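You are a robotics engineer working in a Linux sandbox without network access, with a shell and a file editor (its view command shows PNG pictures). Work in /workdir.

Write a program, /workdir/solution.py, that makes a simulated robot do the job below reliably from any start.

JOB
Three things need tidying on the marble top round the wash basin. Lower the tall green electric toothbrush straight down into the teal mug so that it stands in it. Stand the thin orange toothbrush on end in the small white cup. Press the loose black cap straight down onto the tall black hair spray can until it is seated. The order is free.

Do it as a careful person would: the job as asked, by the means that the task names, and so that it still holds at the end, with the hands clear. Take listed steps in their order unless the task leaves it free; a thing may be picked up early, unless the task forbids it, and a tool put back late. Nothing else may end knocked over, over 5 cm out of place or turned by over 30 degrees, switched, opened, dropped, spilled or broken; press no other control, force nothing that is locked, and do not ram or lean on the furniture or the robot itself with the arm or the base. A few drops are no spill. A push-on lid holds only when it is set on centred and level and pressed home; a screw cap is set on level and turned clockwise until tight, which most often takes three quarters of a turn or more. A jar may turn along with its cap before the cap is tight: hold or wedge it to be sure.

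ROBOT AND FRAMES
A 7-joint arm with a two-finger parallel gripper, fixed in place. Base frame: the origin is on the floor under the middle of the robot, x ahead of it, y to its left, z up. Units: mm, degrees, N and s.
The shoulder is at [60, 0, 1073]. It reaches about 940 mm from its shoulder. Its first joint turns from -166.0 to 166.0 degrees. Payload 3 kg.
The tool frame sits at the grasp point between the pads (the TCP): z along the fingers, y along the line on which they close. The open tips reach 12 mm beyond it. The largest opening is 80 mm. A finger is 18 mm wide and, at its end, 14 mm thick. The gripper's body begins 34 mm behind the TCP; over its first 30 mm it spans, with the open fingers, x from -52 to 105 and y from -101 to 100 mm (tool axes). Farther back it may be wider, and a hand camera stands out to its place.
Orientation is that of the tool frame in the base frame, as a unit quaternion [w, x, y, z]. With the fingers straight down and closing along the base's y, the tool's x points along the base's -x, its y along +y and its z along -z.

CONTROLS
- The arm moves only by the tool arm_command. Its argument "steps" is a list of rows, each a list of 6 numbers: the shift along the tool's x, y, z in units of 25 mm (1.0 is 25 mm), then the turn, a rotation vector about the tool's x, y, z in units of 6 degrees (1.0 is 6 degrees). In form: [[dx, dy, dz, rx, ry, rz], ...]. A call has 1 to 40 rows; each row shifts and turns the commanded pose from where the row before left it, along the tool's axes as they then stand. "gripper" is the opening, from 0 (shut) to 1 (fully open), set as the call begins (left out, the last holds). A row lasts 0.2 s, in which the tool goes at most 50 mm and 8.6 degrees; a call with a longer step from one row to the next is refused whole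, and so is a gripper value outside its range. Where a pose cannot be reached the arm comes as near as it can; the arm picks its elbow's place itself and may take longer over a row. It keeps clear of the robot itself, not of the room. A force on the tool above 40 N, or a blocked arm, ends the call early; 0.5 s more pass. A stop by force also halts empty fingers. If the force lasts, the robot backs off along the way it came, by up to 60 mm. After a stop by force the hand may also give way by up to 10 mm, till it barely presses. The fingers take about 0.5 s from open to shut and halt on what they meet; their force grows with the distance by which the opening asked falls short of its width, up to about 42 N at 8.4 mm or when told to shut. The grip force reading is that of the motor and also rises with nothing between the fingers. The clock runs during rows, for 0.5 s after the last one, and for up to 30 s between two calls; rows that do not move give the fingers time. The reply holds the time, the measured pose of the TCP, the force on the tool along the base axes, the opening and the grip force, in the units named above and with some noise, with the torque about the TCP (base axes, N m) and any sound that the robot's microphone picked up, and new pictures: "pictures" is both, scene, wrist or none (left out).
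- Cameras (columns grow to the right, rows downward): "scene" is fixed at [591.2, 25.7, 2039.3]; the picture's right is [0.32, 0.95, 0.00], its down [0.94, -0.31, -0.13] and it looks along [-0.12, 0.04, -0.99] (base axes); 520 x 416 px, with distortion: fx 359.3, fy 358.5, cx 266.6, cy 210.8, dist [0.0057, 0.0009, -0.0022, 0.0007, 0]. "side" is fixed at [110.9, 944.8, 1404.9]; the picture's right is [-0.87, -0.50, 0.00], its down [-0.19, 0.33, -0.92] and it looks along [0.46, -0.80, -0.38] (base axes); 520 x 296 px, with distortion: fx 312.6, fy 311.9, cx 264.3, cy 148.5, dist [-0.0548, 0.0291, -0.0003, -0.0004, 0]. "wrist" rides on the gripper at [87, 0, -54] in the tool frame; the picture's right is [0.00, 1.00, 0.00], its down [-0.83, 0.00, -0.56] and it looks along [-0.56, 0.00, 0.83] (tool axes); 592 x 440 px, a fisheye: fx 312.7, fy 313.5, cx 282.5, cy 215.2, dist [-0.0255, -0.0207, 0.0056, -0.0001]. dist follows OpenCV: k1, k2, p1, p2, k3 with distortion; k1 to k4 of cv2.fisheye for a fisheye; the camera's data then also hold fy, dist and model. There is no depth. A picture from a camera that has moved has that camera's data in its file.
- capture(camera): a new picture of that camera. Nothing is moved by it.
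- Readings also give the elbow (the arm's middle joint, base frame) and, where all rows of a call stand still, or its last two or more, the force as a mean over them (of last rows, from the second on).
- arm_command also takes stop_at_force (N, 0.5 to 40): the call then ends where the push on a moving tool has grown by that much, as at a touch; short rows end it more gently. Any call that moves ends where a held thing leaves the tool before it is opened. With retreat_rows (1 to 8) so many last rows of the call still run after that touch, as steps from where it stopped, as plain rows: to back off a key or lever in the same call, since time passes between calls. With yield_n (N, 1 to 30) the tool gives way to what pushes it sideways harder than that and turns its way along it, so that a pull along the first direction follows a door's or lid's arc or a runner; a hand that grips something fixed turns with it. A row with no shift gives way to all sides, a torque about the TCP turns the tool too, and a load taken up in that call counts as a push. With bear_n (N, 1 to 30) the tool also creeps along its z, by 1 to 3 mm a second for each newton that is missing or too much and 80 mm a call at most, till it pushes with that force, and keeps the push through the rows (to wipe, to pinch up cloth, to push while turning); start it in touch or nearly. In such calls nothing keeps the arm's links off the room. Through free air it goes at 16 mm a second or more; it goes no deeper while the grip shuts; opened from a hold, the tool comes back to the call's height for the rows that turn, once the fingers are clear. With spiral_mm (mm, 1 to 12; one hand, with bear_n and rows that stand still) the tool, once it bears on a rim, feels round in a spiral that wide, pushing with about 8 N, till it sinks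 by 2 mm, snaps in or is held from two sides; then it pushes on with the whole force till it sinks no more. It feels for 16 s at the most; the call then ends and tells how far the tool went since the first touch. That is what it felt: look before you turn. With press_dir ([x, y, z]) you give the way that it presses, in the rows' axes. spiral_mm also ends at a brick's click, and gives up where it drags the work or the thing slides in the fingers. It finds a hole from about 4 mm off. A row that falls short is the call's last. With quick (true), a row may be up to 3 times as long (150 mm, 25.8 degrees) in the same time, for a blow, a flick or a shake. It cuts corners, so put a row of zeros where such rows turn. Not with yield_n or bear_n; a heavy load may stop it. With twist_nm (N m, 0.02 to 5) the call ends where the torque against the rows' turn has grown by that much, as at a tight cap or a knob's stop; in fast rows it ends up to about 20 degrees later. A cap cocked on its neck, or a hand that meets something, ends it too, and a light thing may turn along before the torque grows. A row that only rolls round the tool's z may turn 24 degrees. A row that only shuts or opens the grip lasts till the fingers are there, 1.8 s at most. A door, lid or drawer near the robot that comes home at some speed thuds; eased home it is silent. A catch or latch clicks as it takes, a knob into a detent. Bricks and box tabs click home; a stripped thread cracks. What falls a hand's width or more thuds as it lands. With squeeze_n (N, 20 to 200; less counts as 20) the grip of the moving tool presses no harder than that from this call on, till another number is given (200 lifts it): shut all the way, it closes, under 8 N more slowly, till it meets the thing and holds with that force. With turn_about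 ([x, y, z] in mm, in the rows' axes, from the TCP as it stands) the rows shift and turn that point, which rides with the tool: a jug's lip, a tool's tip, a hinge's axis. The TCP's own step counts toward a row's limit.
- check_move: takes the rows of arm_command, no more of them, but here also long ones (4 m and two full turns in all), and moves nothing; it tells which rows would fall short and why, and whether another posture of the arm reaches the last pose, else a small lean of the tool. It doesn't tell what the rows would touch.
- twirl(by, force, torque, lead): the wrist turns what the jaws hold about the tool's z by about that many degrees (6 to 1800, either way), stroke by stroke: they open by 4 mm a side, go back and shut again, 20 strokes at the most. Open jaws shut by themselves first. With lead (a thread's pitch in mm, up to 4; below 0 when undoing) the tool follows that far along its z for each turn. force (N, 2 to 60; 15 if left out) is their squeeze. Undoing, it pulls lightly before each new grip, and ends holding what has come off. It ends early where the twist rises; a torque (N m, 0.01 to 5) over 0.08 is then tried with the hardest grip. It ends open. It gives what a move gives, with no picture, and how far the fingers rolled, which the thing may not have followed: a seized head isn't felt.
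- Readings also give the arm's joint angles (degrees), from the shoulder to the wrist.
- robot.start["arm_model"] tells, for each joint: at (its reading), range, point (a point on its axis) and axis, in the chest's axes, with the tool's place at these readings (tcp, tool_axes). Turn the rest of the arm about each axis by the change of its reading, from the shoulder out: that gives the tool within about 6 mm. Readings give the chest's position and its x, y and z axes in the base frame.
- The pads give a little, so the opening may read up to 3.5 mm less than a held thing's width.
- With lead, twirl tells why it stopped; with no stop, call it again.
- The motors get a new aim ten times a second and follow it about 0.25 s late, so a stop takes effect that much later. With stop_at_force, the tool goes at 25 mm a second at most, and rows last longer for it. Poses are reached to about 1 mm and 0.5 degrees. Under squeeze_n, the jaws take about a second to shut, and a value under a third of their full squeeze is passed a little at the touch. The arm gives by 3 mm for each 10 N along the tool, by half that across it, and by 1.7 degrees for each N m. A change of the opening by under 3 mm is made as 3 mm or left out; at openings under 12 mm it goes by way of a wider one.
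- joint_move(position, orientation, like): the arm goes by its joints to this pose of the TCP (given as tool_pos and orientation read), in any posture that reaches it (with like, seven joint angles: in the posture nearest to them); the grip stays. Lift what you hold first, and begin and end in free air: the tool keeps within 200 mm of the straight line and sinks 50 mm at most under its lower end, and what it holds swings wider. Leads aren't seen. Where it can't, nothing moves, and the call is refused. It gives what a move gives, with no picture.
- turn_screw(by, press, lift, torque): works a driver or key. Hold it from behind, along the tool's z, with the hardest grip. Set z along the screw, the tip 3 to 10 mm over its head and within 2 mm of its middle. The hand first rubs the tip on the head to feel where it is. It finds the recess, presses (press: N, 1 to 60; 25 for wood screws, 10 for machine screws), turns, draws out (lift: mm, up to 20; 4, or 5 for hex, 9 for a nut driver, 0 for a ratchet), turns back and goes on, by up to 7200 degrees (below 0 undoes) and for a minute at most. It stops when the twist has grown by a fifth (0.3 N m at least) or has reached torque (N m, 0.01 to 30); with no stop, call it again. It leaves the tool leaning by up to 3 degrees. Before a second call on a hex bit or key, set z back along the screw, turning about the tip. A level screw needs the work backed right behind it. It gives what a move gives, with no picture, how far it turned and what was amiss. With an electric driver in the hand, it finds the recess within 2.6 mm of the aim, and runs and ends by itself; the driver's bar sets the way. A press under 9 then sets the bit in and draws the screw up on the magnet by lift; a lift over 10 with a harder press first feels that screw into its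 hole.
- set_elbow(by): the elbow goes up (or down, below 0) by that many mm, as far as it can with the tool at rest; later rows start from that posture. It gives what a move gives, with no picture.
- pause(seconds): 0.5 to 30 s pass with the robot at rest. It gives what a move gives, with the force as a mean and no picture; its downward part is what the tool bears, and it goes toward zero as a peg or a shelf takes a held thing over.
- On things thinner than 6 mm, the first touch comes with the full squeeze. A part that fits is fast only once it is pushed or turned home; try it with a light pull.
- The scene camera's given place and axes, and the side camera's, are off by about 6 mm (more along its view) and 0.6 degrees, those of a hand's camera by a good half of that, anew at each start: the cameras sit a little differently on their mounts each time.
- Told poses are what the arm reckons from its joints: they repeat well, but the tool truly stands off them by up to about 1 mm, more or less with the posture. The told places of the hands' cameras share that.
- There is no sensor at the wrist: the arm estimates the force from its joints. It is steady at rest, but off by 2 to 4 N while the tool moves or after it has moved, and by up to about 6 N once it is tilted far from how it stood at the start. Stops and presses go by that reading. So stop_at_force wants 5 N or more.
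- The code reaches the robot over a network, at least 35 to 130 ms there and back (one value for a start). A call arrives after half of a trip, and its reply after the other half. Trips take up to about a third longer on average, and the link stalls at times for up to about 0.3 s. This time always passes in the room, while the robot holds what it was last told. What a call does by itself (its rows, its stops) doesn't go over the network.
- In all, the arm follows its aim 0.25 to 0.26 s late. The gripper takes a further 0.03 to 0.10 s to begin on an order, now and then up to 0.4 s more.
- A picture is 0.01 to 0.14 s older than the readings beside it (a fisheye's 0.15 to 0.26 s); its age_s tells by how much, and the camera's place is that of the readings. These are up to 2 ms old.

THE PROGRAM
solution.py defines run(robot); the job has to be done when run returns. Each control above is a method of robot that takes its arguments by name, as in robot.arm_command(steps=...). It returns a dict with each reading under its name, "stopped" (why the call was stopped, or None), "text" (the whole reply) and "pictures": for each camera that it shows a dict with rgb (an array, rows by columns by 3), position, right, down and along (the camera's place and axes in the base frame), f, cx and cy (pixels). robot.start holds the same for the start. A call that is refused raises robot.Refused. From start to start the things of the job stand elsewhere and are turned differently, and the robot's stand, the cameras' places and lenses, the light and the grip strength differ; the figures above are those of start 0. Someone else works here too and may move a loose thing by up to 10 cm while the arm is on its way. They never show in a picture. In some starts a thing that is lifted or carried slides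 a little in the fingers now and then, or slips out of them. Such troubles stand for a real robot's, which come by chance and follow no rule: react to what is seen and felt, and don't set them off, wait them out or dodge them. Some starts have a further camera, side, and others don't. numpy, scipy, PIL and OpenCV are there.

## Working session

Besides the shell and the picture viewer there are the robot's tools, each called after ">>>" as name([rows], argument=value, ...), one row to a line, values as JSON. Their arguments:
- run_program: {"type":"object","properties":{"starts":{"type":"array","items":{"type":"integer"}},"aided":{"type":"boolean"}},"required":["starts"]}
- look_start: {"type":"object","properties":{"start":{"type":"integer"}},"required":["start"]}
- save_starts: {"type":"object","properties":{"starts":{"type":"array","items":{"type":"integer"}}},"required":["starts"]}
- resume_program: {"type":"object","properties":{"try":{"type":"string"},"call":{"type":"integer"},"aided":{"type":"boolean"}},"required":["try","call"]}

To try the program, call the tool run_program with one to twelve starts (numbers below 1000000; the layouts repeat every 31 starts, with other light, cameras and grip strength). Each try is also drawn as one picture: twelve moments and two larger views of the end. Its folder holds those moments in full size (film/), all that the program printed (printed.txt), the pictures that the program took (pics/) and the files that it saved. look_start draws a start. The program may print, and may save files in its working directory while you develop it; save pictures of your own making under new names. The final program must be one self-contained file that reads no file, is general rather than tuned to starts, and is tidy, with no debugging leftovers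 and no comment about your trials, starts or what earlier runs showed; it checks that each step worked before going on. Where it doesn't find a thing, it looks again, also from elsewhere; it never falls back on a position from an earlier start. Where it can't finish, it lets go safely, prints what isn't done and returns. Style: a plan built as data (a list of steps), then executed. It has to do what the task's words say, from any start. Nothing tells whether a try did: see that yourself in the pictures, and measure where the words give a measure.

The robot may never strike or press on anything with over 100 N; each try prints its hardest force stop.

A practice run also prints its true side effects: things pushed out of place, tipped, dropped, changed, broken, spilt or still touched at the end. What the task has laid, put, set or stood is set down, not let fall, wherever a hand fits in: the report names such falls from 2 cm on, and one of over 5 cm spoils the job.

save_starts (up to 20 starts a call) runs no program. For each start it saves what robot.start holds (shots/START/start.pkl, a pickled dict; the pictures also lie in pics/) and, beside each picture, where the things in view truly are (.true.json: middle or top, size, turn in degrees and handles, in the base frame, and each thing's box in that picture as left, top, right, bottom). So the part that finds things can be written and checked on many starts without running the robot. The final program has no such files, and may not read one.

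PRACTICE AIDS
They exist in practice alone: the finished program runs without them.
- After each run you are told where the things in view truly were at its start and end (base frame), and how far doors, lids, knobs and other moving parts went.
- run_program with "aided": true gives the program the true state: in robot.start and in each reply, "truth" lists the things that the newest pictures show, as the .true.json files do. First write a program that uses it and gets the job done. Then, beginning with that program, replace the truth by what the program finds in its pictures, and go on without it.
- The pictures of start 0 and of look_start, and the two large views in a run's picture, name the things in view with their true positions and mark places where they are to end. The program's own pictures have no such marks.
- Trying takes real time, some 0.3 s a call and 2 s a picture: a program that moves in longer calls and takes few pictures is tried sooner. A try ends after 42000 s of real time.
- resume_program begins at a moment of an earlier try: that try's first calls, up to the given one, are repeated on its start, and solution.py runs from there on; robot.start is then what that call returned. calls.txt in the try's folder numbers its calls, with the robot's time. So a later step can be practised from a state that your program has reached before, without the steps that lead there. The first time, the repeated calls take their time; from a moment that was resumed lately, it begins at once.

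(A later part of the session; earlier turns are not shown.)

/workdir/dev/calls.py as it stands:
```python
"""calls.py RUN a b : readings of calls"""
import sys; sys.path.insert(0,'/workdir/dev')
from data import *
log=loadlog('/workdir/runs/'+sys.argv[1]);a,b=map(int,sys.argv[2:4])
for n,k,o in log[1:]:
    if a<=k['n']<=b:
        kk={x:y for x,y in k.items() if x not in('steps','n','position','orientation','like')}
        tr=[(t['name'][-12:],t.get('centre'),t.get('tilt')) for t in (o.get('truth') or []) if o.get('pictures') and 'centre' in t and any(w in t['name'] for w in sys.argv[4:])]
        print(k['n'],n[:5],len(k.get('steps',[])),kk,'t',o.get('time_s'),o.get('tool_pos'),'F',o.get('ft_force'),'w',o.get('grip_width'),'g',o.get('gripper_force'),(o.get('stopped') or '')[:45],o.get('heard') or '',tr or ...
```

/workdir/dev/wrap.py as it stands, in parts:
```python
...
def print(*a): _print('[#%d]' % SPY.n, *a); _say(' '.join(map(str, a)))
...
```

View /workdir/tmp/a.png

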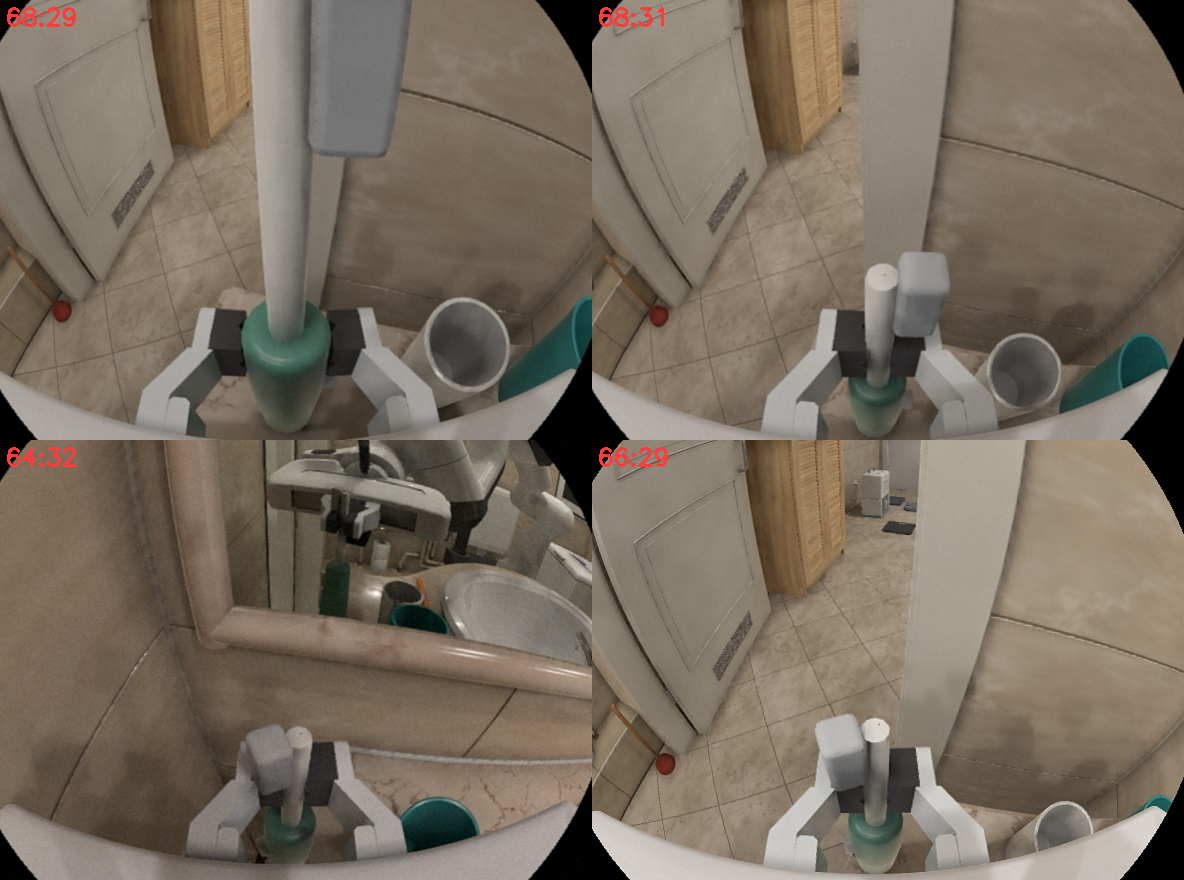

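```bash
cd /workdir && python3 dev/caps.py 028 | cut -c1-150; grep -v "search all\|seated\|follow True\|search near\|held s\|drag None" runs/028_start73/trace.txt | awk '{n=substr($1,2)+0} n>=190 || $1!~/^#/' | sed 's/stopped in row \([0-9]*\): the force on the tool changed by as much as was asked.*heard/touch heard/' | cut -c1-150 | head -70
```

```text
028_start56 168 tilt22 servo [-0.3   0.19] canerr [-0.13  1.43] holderr [0.87 1.3 ] true [-1.29  0.32] 1.3 snap 5
028_start63 137 tilt22 servo [ 0.13 -0.08] canerr [-0.48  0.14] holderr [-0.44  0.05] true [0.09 0.02] 0.1 snap 5
028_start64 193 tilt22 servo [-0.05  0.4 ] canerr [-2.25 -1.14] holderr [-0.92 -0.97] true [-1.37  0.23] 1.4 snap 6
028_start65 142 tilt22 servo [0.21 0.08] canerr [-1.24 -0.39] holderr [-1.15 -0.18] true [ 0.12 -0.13] 0.2 snap 5
028_start66 222 tilt22 servo [-0.21  0.14] canerr [-0.37 -0.56] holderr [-0.74 -0.32] true [ 0.16 -0.1 ] 0.2 snap 6
028_start67 136 tilt23 servo [-0.33 -0.56] canerr [0.2  0.46] holderr [1.96 0.2 ] true [-2.09 -0.3 ] 2.1 snap 5
028_start68 226 tilt28 servo [0.4  0.35] canerr [ 0.6 -0.2] holderr [-1.   0.1] true [2.   0.05] 2.0 snap 7
028_start69 173 tilt22 servo [-0.09 -0.18] canerr [-0.53  0.3 ] holderr [-0.22 -0.03] true [-0.39  0.15] 0.4 snap 7
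028_start70 148 tilt0 servo [ 0.48 -0.26] canerr [0.73 0.05] holderr [-1.52  0.09] true [ 2.73 -0.3 ] 2.7 snap None
028_start70 215 tilt22 servo [ 2.77 -0.42] canerr [-0.45 -0.22] holderr [-3.94  0.71] true [ 6.26 -1.36] 6.4 snap None
028_start70 282 tilt22 servo [-5.31 -0.28] canerr [-0.74  0.43] holderr [-7.    0.01] true [0.96 0.14] 1.0 snap 7
028_start71 150 tilt22 servo [-0.02  0.09] canerr [ 0.24 -0.21] holderr [-0.2   0.35] true [ 0.41 -0.46] 0.6 snap 5
028_start72 144 tilt28 servo [0.25 0.22] canerr [-0.56 -0.2 ] holderr [0.12 0.26] true [-0.43 -0.24] 0.5 snap 5
028_start73 210 tilt28 servo [-0.25  0.1 ] canerr [1.7 0.1] holderr [-2.6  0.6] true [ 4.05 -0.4 ] 4.1 snap None
028_start73 281 tilt40 servo [2.76 0.78] canerr [2.  0.1] holderr [-3.3  -0.09] true [8.06 0.96] 8.1 snap None
028_start73 352 tilt40 servo [-5.67  0.5 ] canerr [2.4 0.1] holderr [-7.2  0.4] true [3.93 0.2 ] 3.9 snap None
028_start73 423 tilt40 servo [ 3.3  -0.07] canerr [2.3 0. ] holderr [-0.9 -0. ] true [ 6.5  -0.07] 6.5 snap None
028_start73 494 tilt40 servo [ 3.48 -0.15] canerr [ 2.4 -0.2] holderr [-4.1  0.9] true [ 9.98 -1.24] 10.1 snap None
028_start73 717 tilt60 servo [-5.72  0.44] canerr [ 1.82 -0.04] holderr [-1.48  0.79] true [-2.42 -0.38] 2.4 snap None
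028_start73 789 tilt40 servo [3.1  0.38] canerr [ 1.3 -0.1] holderr [ 4.7  -0.01] true [-0.3   0.28] 0.4 snap 6
20 mean [-0.05  0.08  0.45 -0.01 -1.45  0.21  1.85 -0.13] sd [2.66 0.33 1.3  0.48 2.69 0.48 3.44 0.5 ]
stand the electric toothbrush in the mug: the electric toothbrush has shifted in the fingers
stand the orange toothbrush in the cup: something is in the hand's way
stand the orange toothbrush in the cup: the orange toothbrush slipped out of the fingers
#213 arm_command stop=touch heard=None F=[-1.2, 0.1, 1.1] at [751.5, -93.8, 1075.5] w=44.5
#243 arm_command stop=touch heard=None F=[-2.2, 0.8, 2.4] at [748.4, -94.4, 1105.3] w=0.0
#263 transfer black cap cost 3.1 w78
#284 arm_command stop=touch heard=None F=[-2.3, 0.8, 1.1] at [755.0, -93.5, 1074.8] w=44.5
#314 arm_command stop=touch heard=None F=[-2.4, 0.7, 2.0] at [748.1, -94.3, 1105.1] w=0.0
#334 transfer black cap cost 3.1 w78
#355 arm_command stop=touch heard=None F=[-1.1, 1.0, 1.9] at [746.2, -93.8, 1074.8] w=44.5
#385 arm_command stop=touch heard=None F=[-2.7, 0.7, 2.1] at [748.6, -94.5, 1105.0] w=0.0
#405 transfer black cap cost 3.1 w78
#426 arm_command stop=touch heard=None F=[-1.9, 0.9, 2.7] at [755.7, -93.8, 1074.4] w=44.5
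#456 arm_command stop=touch heard=None F=[-3.1, 0.7, 2.9] at [748.3, -94.1, 1105.3] w=0.0
#476 transfer black cap cost 3.1 w78
#497 arm_command stop=touch heard=None F=[-0.5, 0.4, 1.3] at [755.8, -94.7, 1075.0] w=44.5
#527 arm_command stop=touch heard=None F=[-2.4, 1.6, 2.1] at [748.4, -94.7, 1105.2] w=0.0
#547 transfer black cap cost 3.1 w78
#564 arm_command stop=touch heard=None F=[-2.1, 0.4, 1.0] at [752.7, -94.5, 1115.1] w=39.5
press the cap onto the spray can: something is in the hand's way
#570 arm_command stop=touch heard=None F=[-0.3, 1.0, 0.1] at [751.7, -94.7, 1115.3] w=39.5
#571 arm_command stop=None heard=thud F=[-1.3, 0.6, -0.6] at [751.8, -94.8, 1115.3] w=77.5
#580 transfer black cap None
#580 restage (array([ -74., -359.,   27.]), array([0.7, 0.7, 0. ]))
#600 arm_command stop=touch heard=None F=[-1.7, 0.5, 3.1] at [443.1, -141.2, 911.3] w=40.3
#614 transfer black cap cost 7.5 w78
press the cap onto the spray can: the fingers missed the black cap
#647 transfer black cap None
#647 restage (array([ -80., -360.,   27.]), array([1., 0., 0.]))
#666 arm_command stop=touch heard=None F=[-0.4, 1.9, 1.7] at [442.2, -153.5, 902.1] w=39.9
   #670 REFUSED joint_move it found no way there; nothing moved
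   #672 REFUSED joint_move it found no way there; nothing moved
   #675 REFUSED joint_move it found no way there; nothing moved
press the cap onto the spray can: a joint move was refused (it found no way there; nothing moved)
   #678 REFUSED joint_move it found no way there; nothing moved
   #679 REFUSED joint_move it found no way there; nothing moved
   #681 REFUSED joint_move it found no way there; nothing moved
skipping a view: a joint move was refused (it found no way there; nothing moved)
#687 transfer black cap cost 4.3 w78
press the cap onto the spray can: the black cap lies otherwise than it seemed
#694 transfer black cap cost 6.6 w78
#703 arm_command stop=touch heard=None F=[1.5, -0.8, 0.1] at [443.2, -151.3, 911.4] w=77.9
#720 arm_command stop=touch heard=None F=[-2.8, 1.3, 4.1] at [738.5, -96.0, 1077.0] w=47.1
#751 arm_command stop=touch heard=None F=[-3.0, 1.3, 1.7] at [748.1, -94.4, 1105.0] w=0.0
#771 transfer black cap cost 3.1 w78
#792 arm_command stop=touch heard=None F=[-1.5, 1.3, 3.0] at [753.3, -94.0, 1076.6] w=47.5
#798 arm_command stop=None heard=snap F=[0.3, 3.9, 17.8] at [753.6, -94.1, 1075.1] w=47.5
done: stand the electric toothbrush in the mug
done: stand the orange toothbrush in the cup
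done: press the cap onto the spray can
```

```bash
cd /workdir; ls -d runs/01[56]*; cat runs/016*/printed.txt | cut -c1-170 | head -40; cat dev/x2.py 2>/dev/null | head -50; python3 dev/calls.py 028_start73 208 222 can | cut -c1-260
```

```text
runs/015_start11
runs/016_start11
[#2] 2 0 [ 2.   0.  -6.3] [0.2 0.5 1.9] 
[#3]     tcp [754.3, -93.9, 1074.6] F [3.3, 0.6, 1.6] w 44.5 can [750.0, -94.0, 979.0] 0 cap [754.0, -93.0, 1070.0] 0
[#6] 1 0 [ 0.7  0.4 -6.3] [-0.2  0.9  4.4] 
[#9] 0 0 [ 0.1 -0.2 -4.6] [0.1 0.2 4.1] 
[#12] -1 0 [-1.6  0.5 -5.2] [-1.1 -0.1  5.3] 
[#15] -2 0 [-2.2  0.2 -5.1] [ 0.1 -0.1  5.2] 
[#18] -3 0 [-3.6 -0.3 -5.2] [-1.   1.1  5.1] 
[#19]     tcp [748.7, -94.2, 1075.7] F [2.8, 0.2, 4.1] w 44.3 can [748.0, -94.0, 979.0] 0 cap [749.0, -94.0, 1071.0] 0
[#22] -4 0 [-4.4  0.  -5.4] [-0.3  0.9  5.4] 
[#25] -5 0 [-4.8 -0.2 -5. ] [-0.5 -0.3  5. ] 
[#28] -6 0 [-6.7  0.1 -4.7] [-1.7 -0.4  5.9] 
[#31] -7 0 [-7.7 -0.2 -4.8] [ 0.3 -0.7  4.5] 
[#34] -8 0 [-8.3 -0.3 -4.8] [-0.4  1.4  4.2] 
[#35]     tcp [743.9, -94.2, 1076.1] F [3.8, -0.1, 2.9] w 44.3 can [746.0, -94.0, 979.0] 0 cap [745.0, -94.0, 1071.0] 3
[#38] -3 -5 [-3.7 -4.2 -5.6] [-0.4  0.4  2.9] 
[#39]     tcp [748.6, -98.1, 1075.3] F [2.9, 0.8, 1.9] w 44.3 can [746.0, -94.0, 979.0] 0 cap [749.0, -98.0, 1071.0] 3
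[#42] -3 -4 [-3.5 -4.  -5.6] [-0.4  1.2  3.2] 
[#45] -3 -3 [-4.  -2.5 -5.9] [ 0.3 -0.4  2.2] 
[#48] -3 -2 [-4.2 -2.3 -5.7] [-0.4  1.9  4. ] 
[#51] -3 0 [-4.  -0.2 -5.7] [-0.4  0.3  3.1] 
[#52]     tcp [748.3, -94.0, 1075.2] F [2.6, 1.1, 1.7] w 44.3 can [746.0, -94.0, 979.0] 0 cap [749.0, -94.0, 1070.0] 2
[#55] -3 2 [-4.4  1.7 -5.9] [0.3 1.3 2.8] 
[#58] -3 3 [-4.3  3.2 -5.9] [ 1.1 -0.8  2.8] 
[#61] -3 4 [-3.6  4.3 -6. ] [1.4 0.  2.9] 
[#64] -3 5 [-4.1  5.1 -5.7] [-0.5 -0.9  1.9] 
[#65]     tcp [748.2, -88.8, 1075.2] F [2.6, -1.0, 0.8] w 44.3 can [746.0, -94.0, 979.0] 0 cap [749.0, -88.0, 1070.0] 2
cpu 0 s
def _mkarm(robot):
    if 'arm_model' not in robot.start:
        a = Arm.__new__(Arm); a.robot, a.eye, a.snapped = robot, Eye(), False; a.note(robot.start); return a
    return Arm(robot)
def _tr(arm, tag, name='electric toothbrush'):
    o = arm.note(arm.robot.arm_command(steps=[STILL] * 2, pictures='both'), arm.aim)
    T = {t['name']: t for t in o['truth']}
    print(tag, 't', o['time_s'], 'tcp', o['tool_pos'], 'F', o['ft_force'], 'w', o['grip_width'], o.get('heard'), T.get(name))
def _run(robot):
    arm = _mkarm(robot)
    _tr(arm, 'down')
    arm.grip(64); _tr(arm, 'open')
    arm.glide(arm.aim.backed(70), step=8); _tr(arm, 'back')
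    _tr(arm, 'wait'); _tr(arm, 'wait'); _tr(arm, 'wait')
208 arm_c 2 {'pictures': 'wrist'} t 380.2 [751.0, -93.5, 1124.8] F [-1.4, 1.6, 0.2] w 39.9 g 17.5   [('ir spray can', [750.0, -94.0, 979.0], 0), ('pray can cap', [754.0, -94.0, 1119.0], 0)]
209 arm_c 5 {'stop_at_force': 8} t 382.3 [750.9, -93.4, 1109.2] F [-1.0, 0.9, -0.2] w 44.1 g 21.8   
210 arm_c 2 {'pictures': 'wrist'} t 383.2 [750.9, -93.4, 1109.1] F [-0.9, 0.9, -0.2] w 44.5 g 20.1   [('ir spray can', [750.0, -94.0, 979.0], 0), ('pray can cap', [754.0, -94.0, 1103.0], 0)]
211 arm_c 6 {'stop_at_force': 8} t 385.1 [751.0, -94.0, 1087.1] F [-0.1, 0.0, 0.9] w 44.5 g 19.6   
212 arm_c 2 {'stop_at_force': 8} t 386.0 [751.0, -93.9, 1087.2] F [-0.1, 0.0, 0.9] w 44.5 g 20.0   
213 arm_c 18 {'stop_at_force': 6} t 389.4 [751.5, -93.8, 1075.5] F [-1.2, 0.1, 1.1] w 44.5 g 20.4 stopped in row 14: the force on the tool chan  
214 arm_c 4 {} t 390.8 [751.5, -93.8, 1075.5] F [-0.6, 0.2, 4.6] w 44.5 g 19.8   
215 arm_c 4 {} t 392.1 [751.5, -93.8, 1075.5] F [-0.6, 0.5, 8.0] w 44.5 g 19.6   
216 arm_c 4 {} t 393.4 [751.5, -93.8, 1075.5] F [-0.5, 0.5, 10.8] w 44.5 g 20.1   
217 arm_c 4 {} t 394.8 [751.5, -93.9, 1075.5] F [-0.4, 0.7, 14.0] w 44.5 g 19.4   
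218 arm_c 4 {} t 396.1 [751.6, -93.9, 1075.5] F [-2.0, 1.2, 17.0] w 44.5 g 19.6   
219 arm_c 4 {} t 397.5 [751.6, -94.0, 1075.4] F [-2.3, 1.2, 20.1] w 44.5 g 19.9   
220 arm_c 4 {} t 398.8 [751.6, -94.0, 1075.4] F [-2.3, 1.5, 22.9] w 44.5 g 19.6   
221 arm_c 4 {} t 400.1 [751.7, -94.0, 1075.3] F [-2.8, 1.4, 25.8] w 44.5 g 20.0   
222 arm_c 4 {} t 401.5 [751.5, -93.8, 1065.7] F [-3.1, 0.3, 15.3] w 44.5 g 19.9   
```

```bash
cd /workdir && cat > tmp/z6.py <<'P'
import sys,glob,pickle,numpy as np
rows=[]
for d in sorted(sum((glob.glob(f'/workdir/runs/{p}*_start*') for p in sys.argv[1:]),[])):
    log=pickle.load(open(d+'/log.pkl','rb'));ep=None
    for i,(n,k,o) in enumerate(log):
        if not i or 'grip_width' not in o: continue
        w=o['grip_width']
        if k.get('gripper')==0 and k.get('squeeze_n') and w>33: ep=dict(z=o['tool_pos'][2],touch=None,n=k['n']);continue
        if not ep: continue
        if k.get('stop_at_force')==6 and o.get('stopped') and o['tool_pos'][2]>1060 and not ep['touch']: ep['touch']=o['tool_pos'][2];ep['F']=[];ep['zs']=[];continue
        if ep['touch'] and 'gripper' not in k:
            ep['F'].append(o['ft_force'][2]);ep['zs'].append(o['tool_pos'][2]-ep['touch'])
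        if 'snap' in str(o.get('heard')) or k.get('gripper',0)>0:
            if ep['touch'] and ep['z']<920: rows.append((ep['touch']-ep['z']-170,d.split('/')[-1],'snap' if 'snap' in str(o.get('heard')) else 'NO',max(ep['F'],default=0),np.round(ep['zs'],1)))
            ep=None
for r in sorted(rows,key=lambda r:r[0]): print('%.1f %s %s F%.0f'%r[:4],*r[4])
P
python3 tmp/z6.py 017 021 025 027 028
```

```text
-4.5 028_start73 NO F24 -0.4 -0.7 -0.9 -2.3 -2.4 -2.5 -2.6 -5.5 -5.2
0.4 028_start73 NO F26 0.0 0.0 0.0 0.0 0.0 -0.1 -0.1 -0.2 -9.8 -9.6
0.7 028_start63 snap F14 -0.1 -0.1 -0.2 -0.3 -1.3
0.8 021_start27 snap F14 -0.1 -0.2 -0.2 -1.3
0.9 027_start59 snap F14 -0.1 -0.2 -0.4 -1.3
0.9 017_start20 snap F12 -0.1 -0.1 -0.2 -0.3 -1.3
0.9 021_start29 snap F16 -0.1 -0.2 -0.2 -0.3 -0.3 -1.3
0.9 027_start52 snap F15 -0.2 -0.2 -0.3 -0.4 -1.4
0.9 027_start61 NO F15 0.0 -0.1 -0.1 -0.2 -0.8 -11.2 -11.1
0.9 025_start44 snap F14 0.0 -0.1 -0.2 -0.2 -1.3
1.0 025_start34 snap F20 -0.1 -0.2 -0.2 -0.3 -0.4 -1.1
1.0 025_start37 snap F9 -0.1 -0.2 -0.3 -1.3
1.1 017_start23 snap F16 -0.1 -0.1 -0.2 -0.1 -0.1 -0.2 -1.4
1.1 027_start51 snap F18 -0.1 -0.2 -0.2 -0.3 -0.5 -1.5
1.1 027_start60 snap F16 -0.1 -0.2 -0.2 -0.3 -0.4 -7.4
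1.1 017_start21 snap F15 -0.1 -0.2 -0.2 -0.3 -0.3 -1.1
1.1 017_start22 snap F18 -0.1 -0.2 -0.2 -0.3 -1.0
1.1 021_start26 snap F15 -0.1 -0.2 -0.2 -0.3 -1.3
1.1 025_start36 snap F19 -0.1 -0.1 -0.2 -0.3 -1.2
1.1 017_start8 snap F13 -0.1 -0.2 -0.3 -1.2
1.1 027_start53 snap F19 -0.1 -0.2 -0.2 -0.3 -0.4 -1.1
1.1 028_start65 snap F16 -0.2 -0.3 -0.3 -0.4 -1.3
1.2 021_start24 snap F17 0.0 -0.1 -0.1 -0.2 -0.4 -1.2
1.2 021_start25 snap F15 -0.1 -0.1 -0.2 -0.2 -0.3 -1.2
1.2 027_start56 snap F16 -0.1 -0.2 -0.2 -0.3 -0.4 -1.3
1.2 025_start32 snap F14 -0.2 -0.2 -0.3 -0.4 -1.2
1.2 027_start57 snap F15 -0.1 -0.2 -0.2 -0.3 -1.1
1.2 027_start58 snap F15 -0.1 -0.2 -0.2 -0.4 -1.2
1.2 028_start56 snap F14 -0.1 -0.1 -0.2 -0.3 -1.4
1.2 028_start71 snap F12 -0.1 -0.2 -0.3 -0.4 -4.5
1.3 021_start30 snap F14 -0.1 -0.2 -0.3 -1.4
1.3 025_start39 NO F27 -1.4 -1.4 -1.4 -1.4 -1.4 -1.5 -1.6 -1.7 -13.4 -13.4
1.3 025_start40 snap F15 -0.1 -0.1 -0.2 -0.3 -0.4 -7.3
1.3 027_start62 snap F19 -0.2 -0.2 -0.3 -0.3 -0.4 -0.5 -1.5
1.3 028_start66 snap F20 -0.1 -0.2 -0.3 -0.3 -0.4 -1.7
1.4 027_start54 snap F12 -0.1 -0.2 -0.3 -1.3
1.4 028_start70 NO F25 -0.1 -0.1 -2.6 -2.6 -2.6 -2.7 -2.7 -2.9 -12.8 -12.8
1.4 025_start33 snap F14 0.0 -0.1 -0.1 -0.2 -0.2 -1.5
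1.4 027_start55 snap F20 -0.1 -0.2 -0.2 -0.3 -0.4 -1.5
1.4 028_start72 snap F24 0.0 -0.1 -0.3 -0.4 -1.5
1.5 017_start18 snap F19 -0.1 -0.2 -0.2 -0.3 -0.4 -1.5
1.6 017_start15 snap F15 -0.1 -0.2 -0.2 -0.1 -0.3 -1.5
1.6 025_start42 snap F12 -0.1 -0.2 -0.3 -1.4
1.7 028_start68 snap F20 -0.1 -0.2 -0.3 -0.4 -0.4 -0.5 -1.5
1.8 028_start64 snap F16 -0.5 -0.7 -1.5 -1.7 -1.8 -2.5
1.9 028_start67 snap F17 -0.2 -0.3 -0.4 -0.6 -1.5
2.0 021_start28 snap F16 -0.1 -0.2 -0.3 -0.5 -1.4
2.0 025_start38 snap F12 -0.1 -0.2 -0.3 -1.7
2.9 025_start43 snap F13 -0.1 -0.4 -0.6 -0.8 -1.6
5.1 025_start31 snap F13 -0.3 -1.1 -1.3 -2.1
6.4 028_start69 snap F22 -0.1 -0.2 -0.3 -0.6 -0.7 -0.9 -1.9
```

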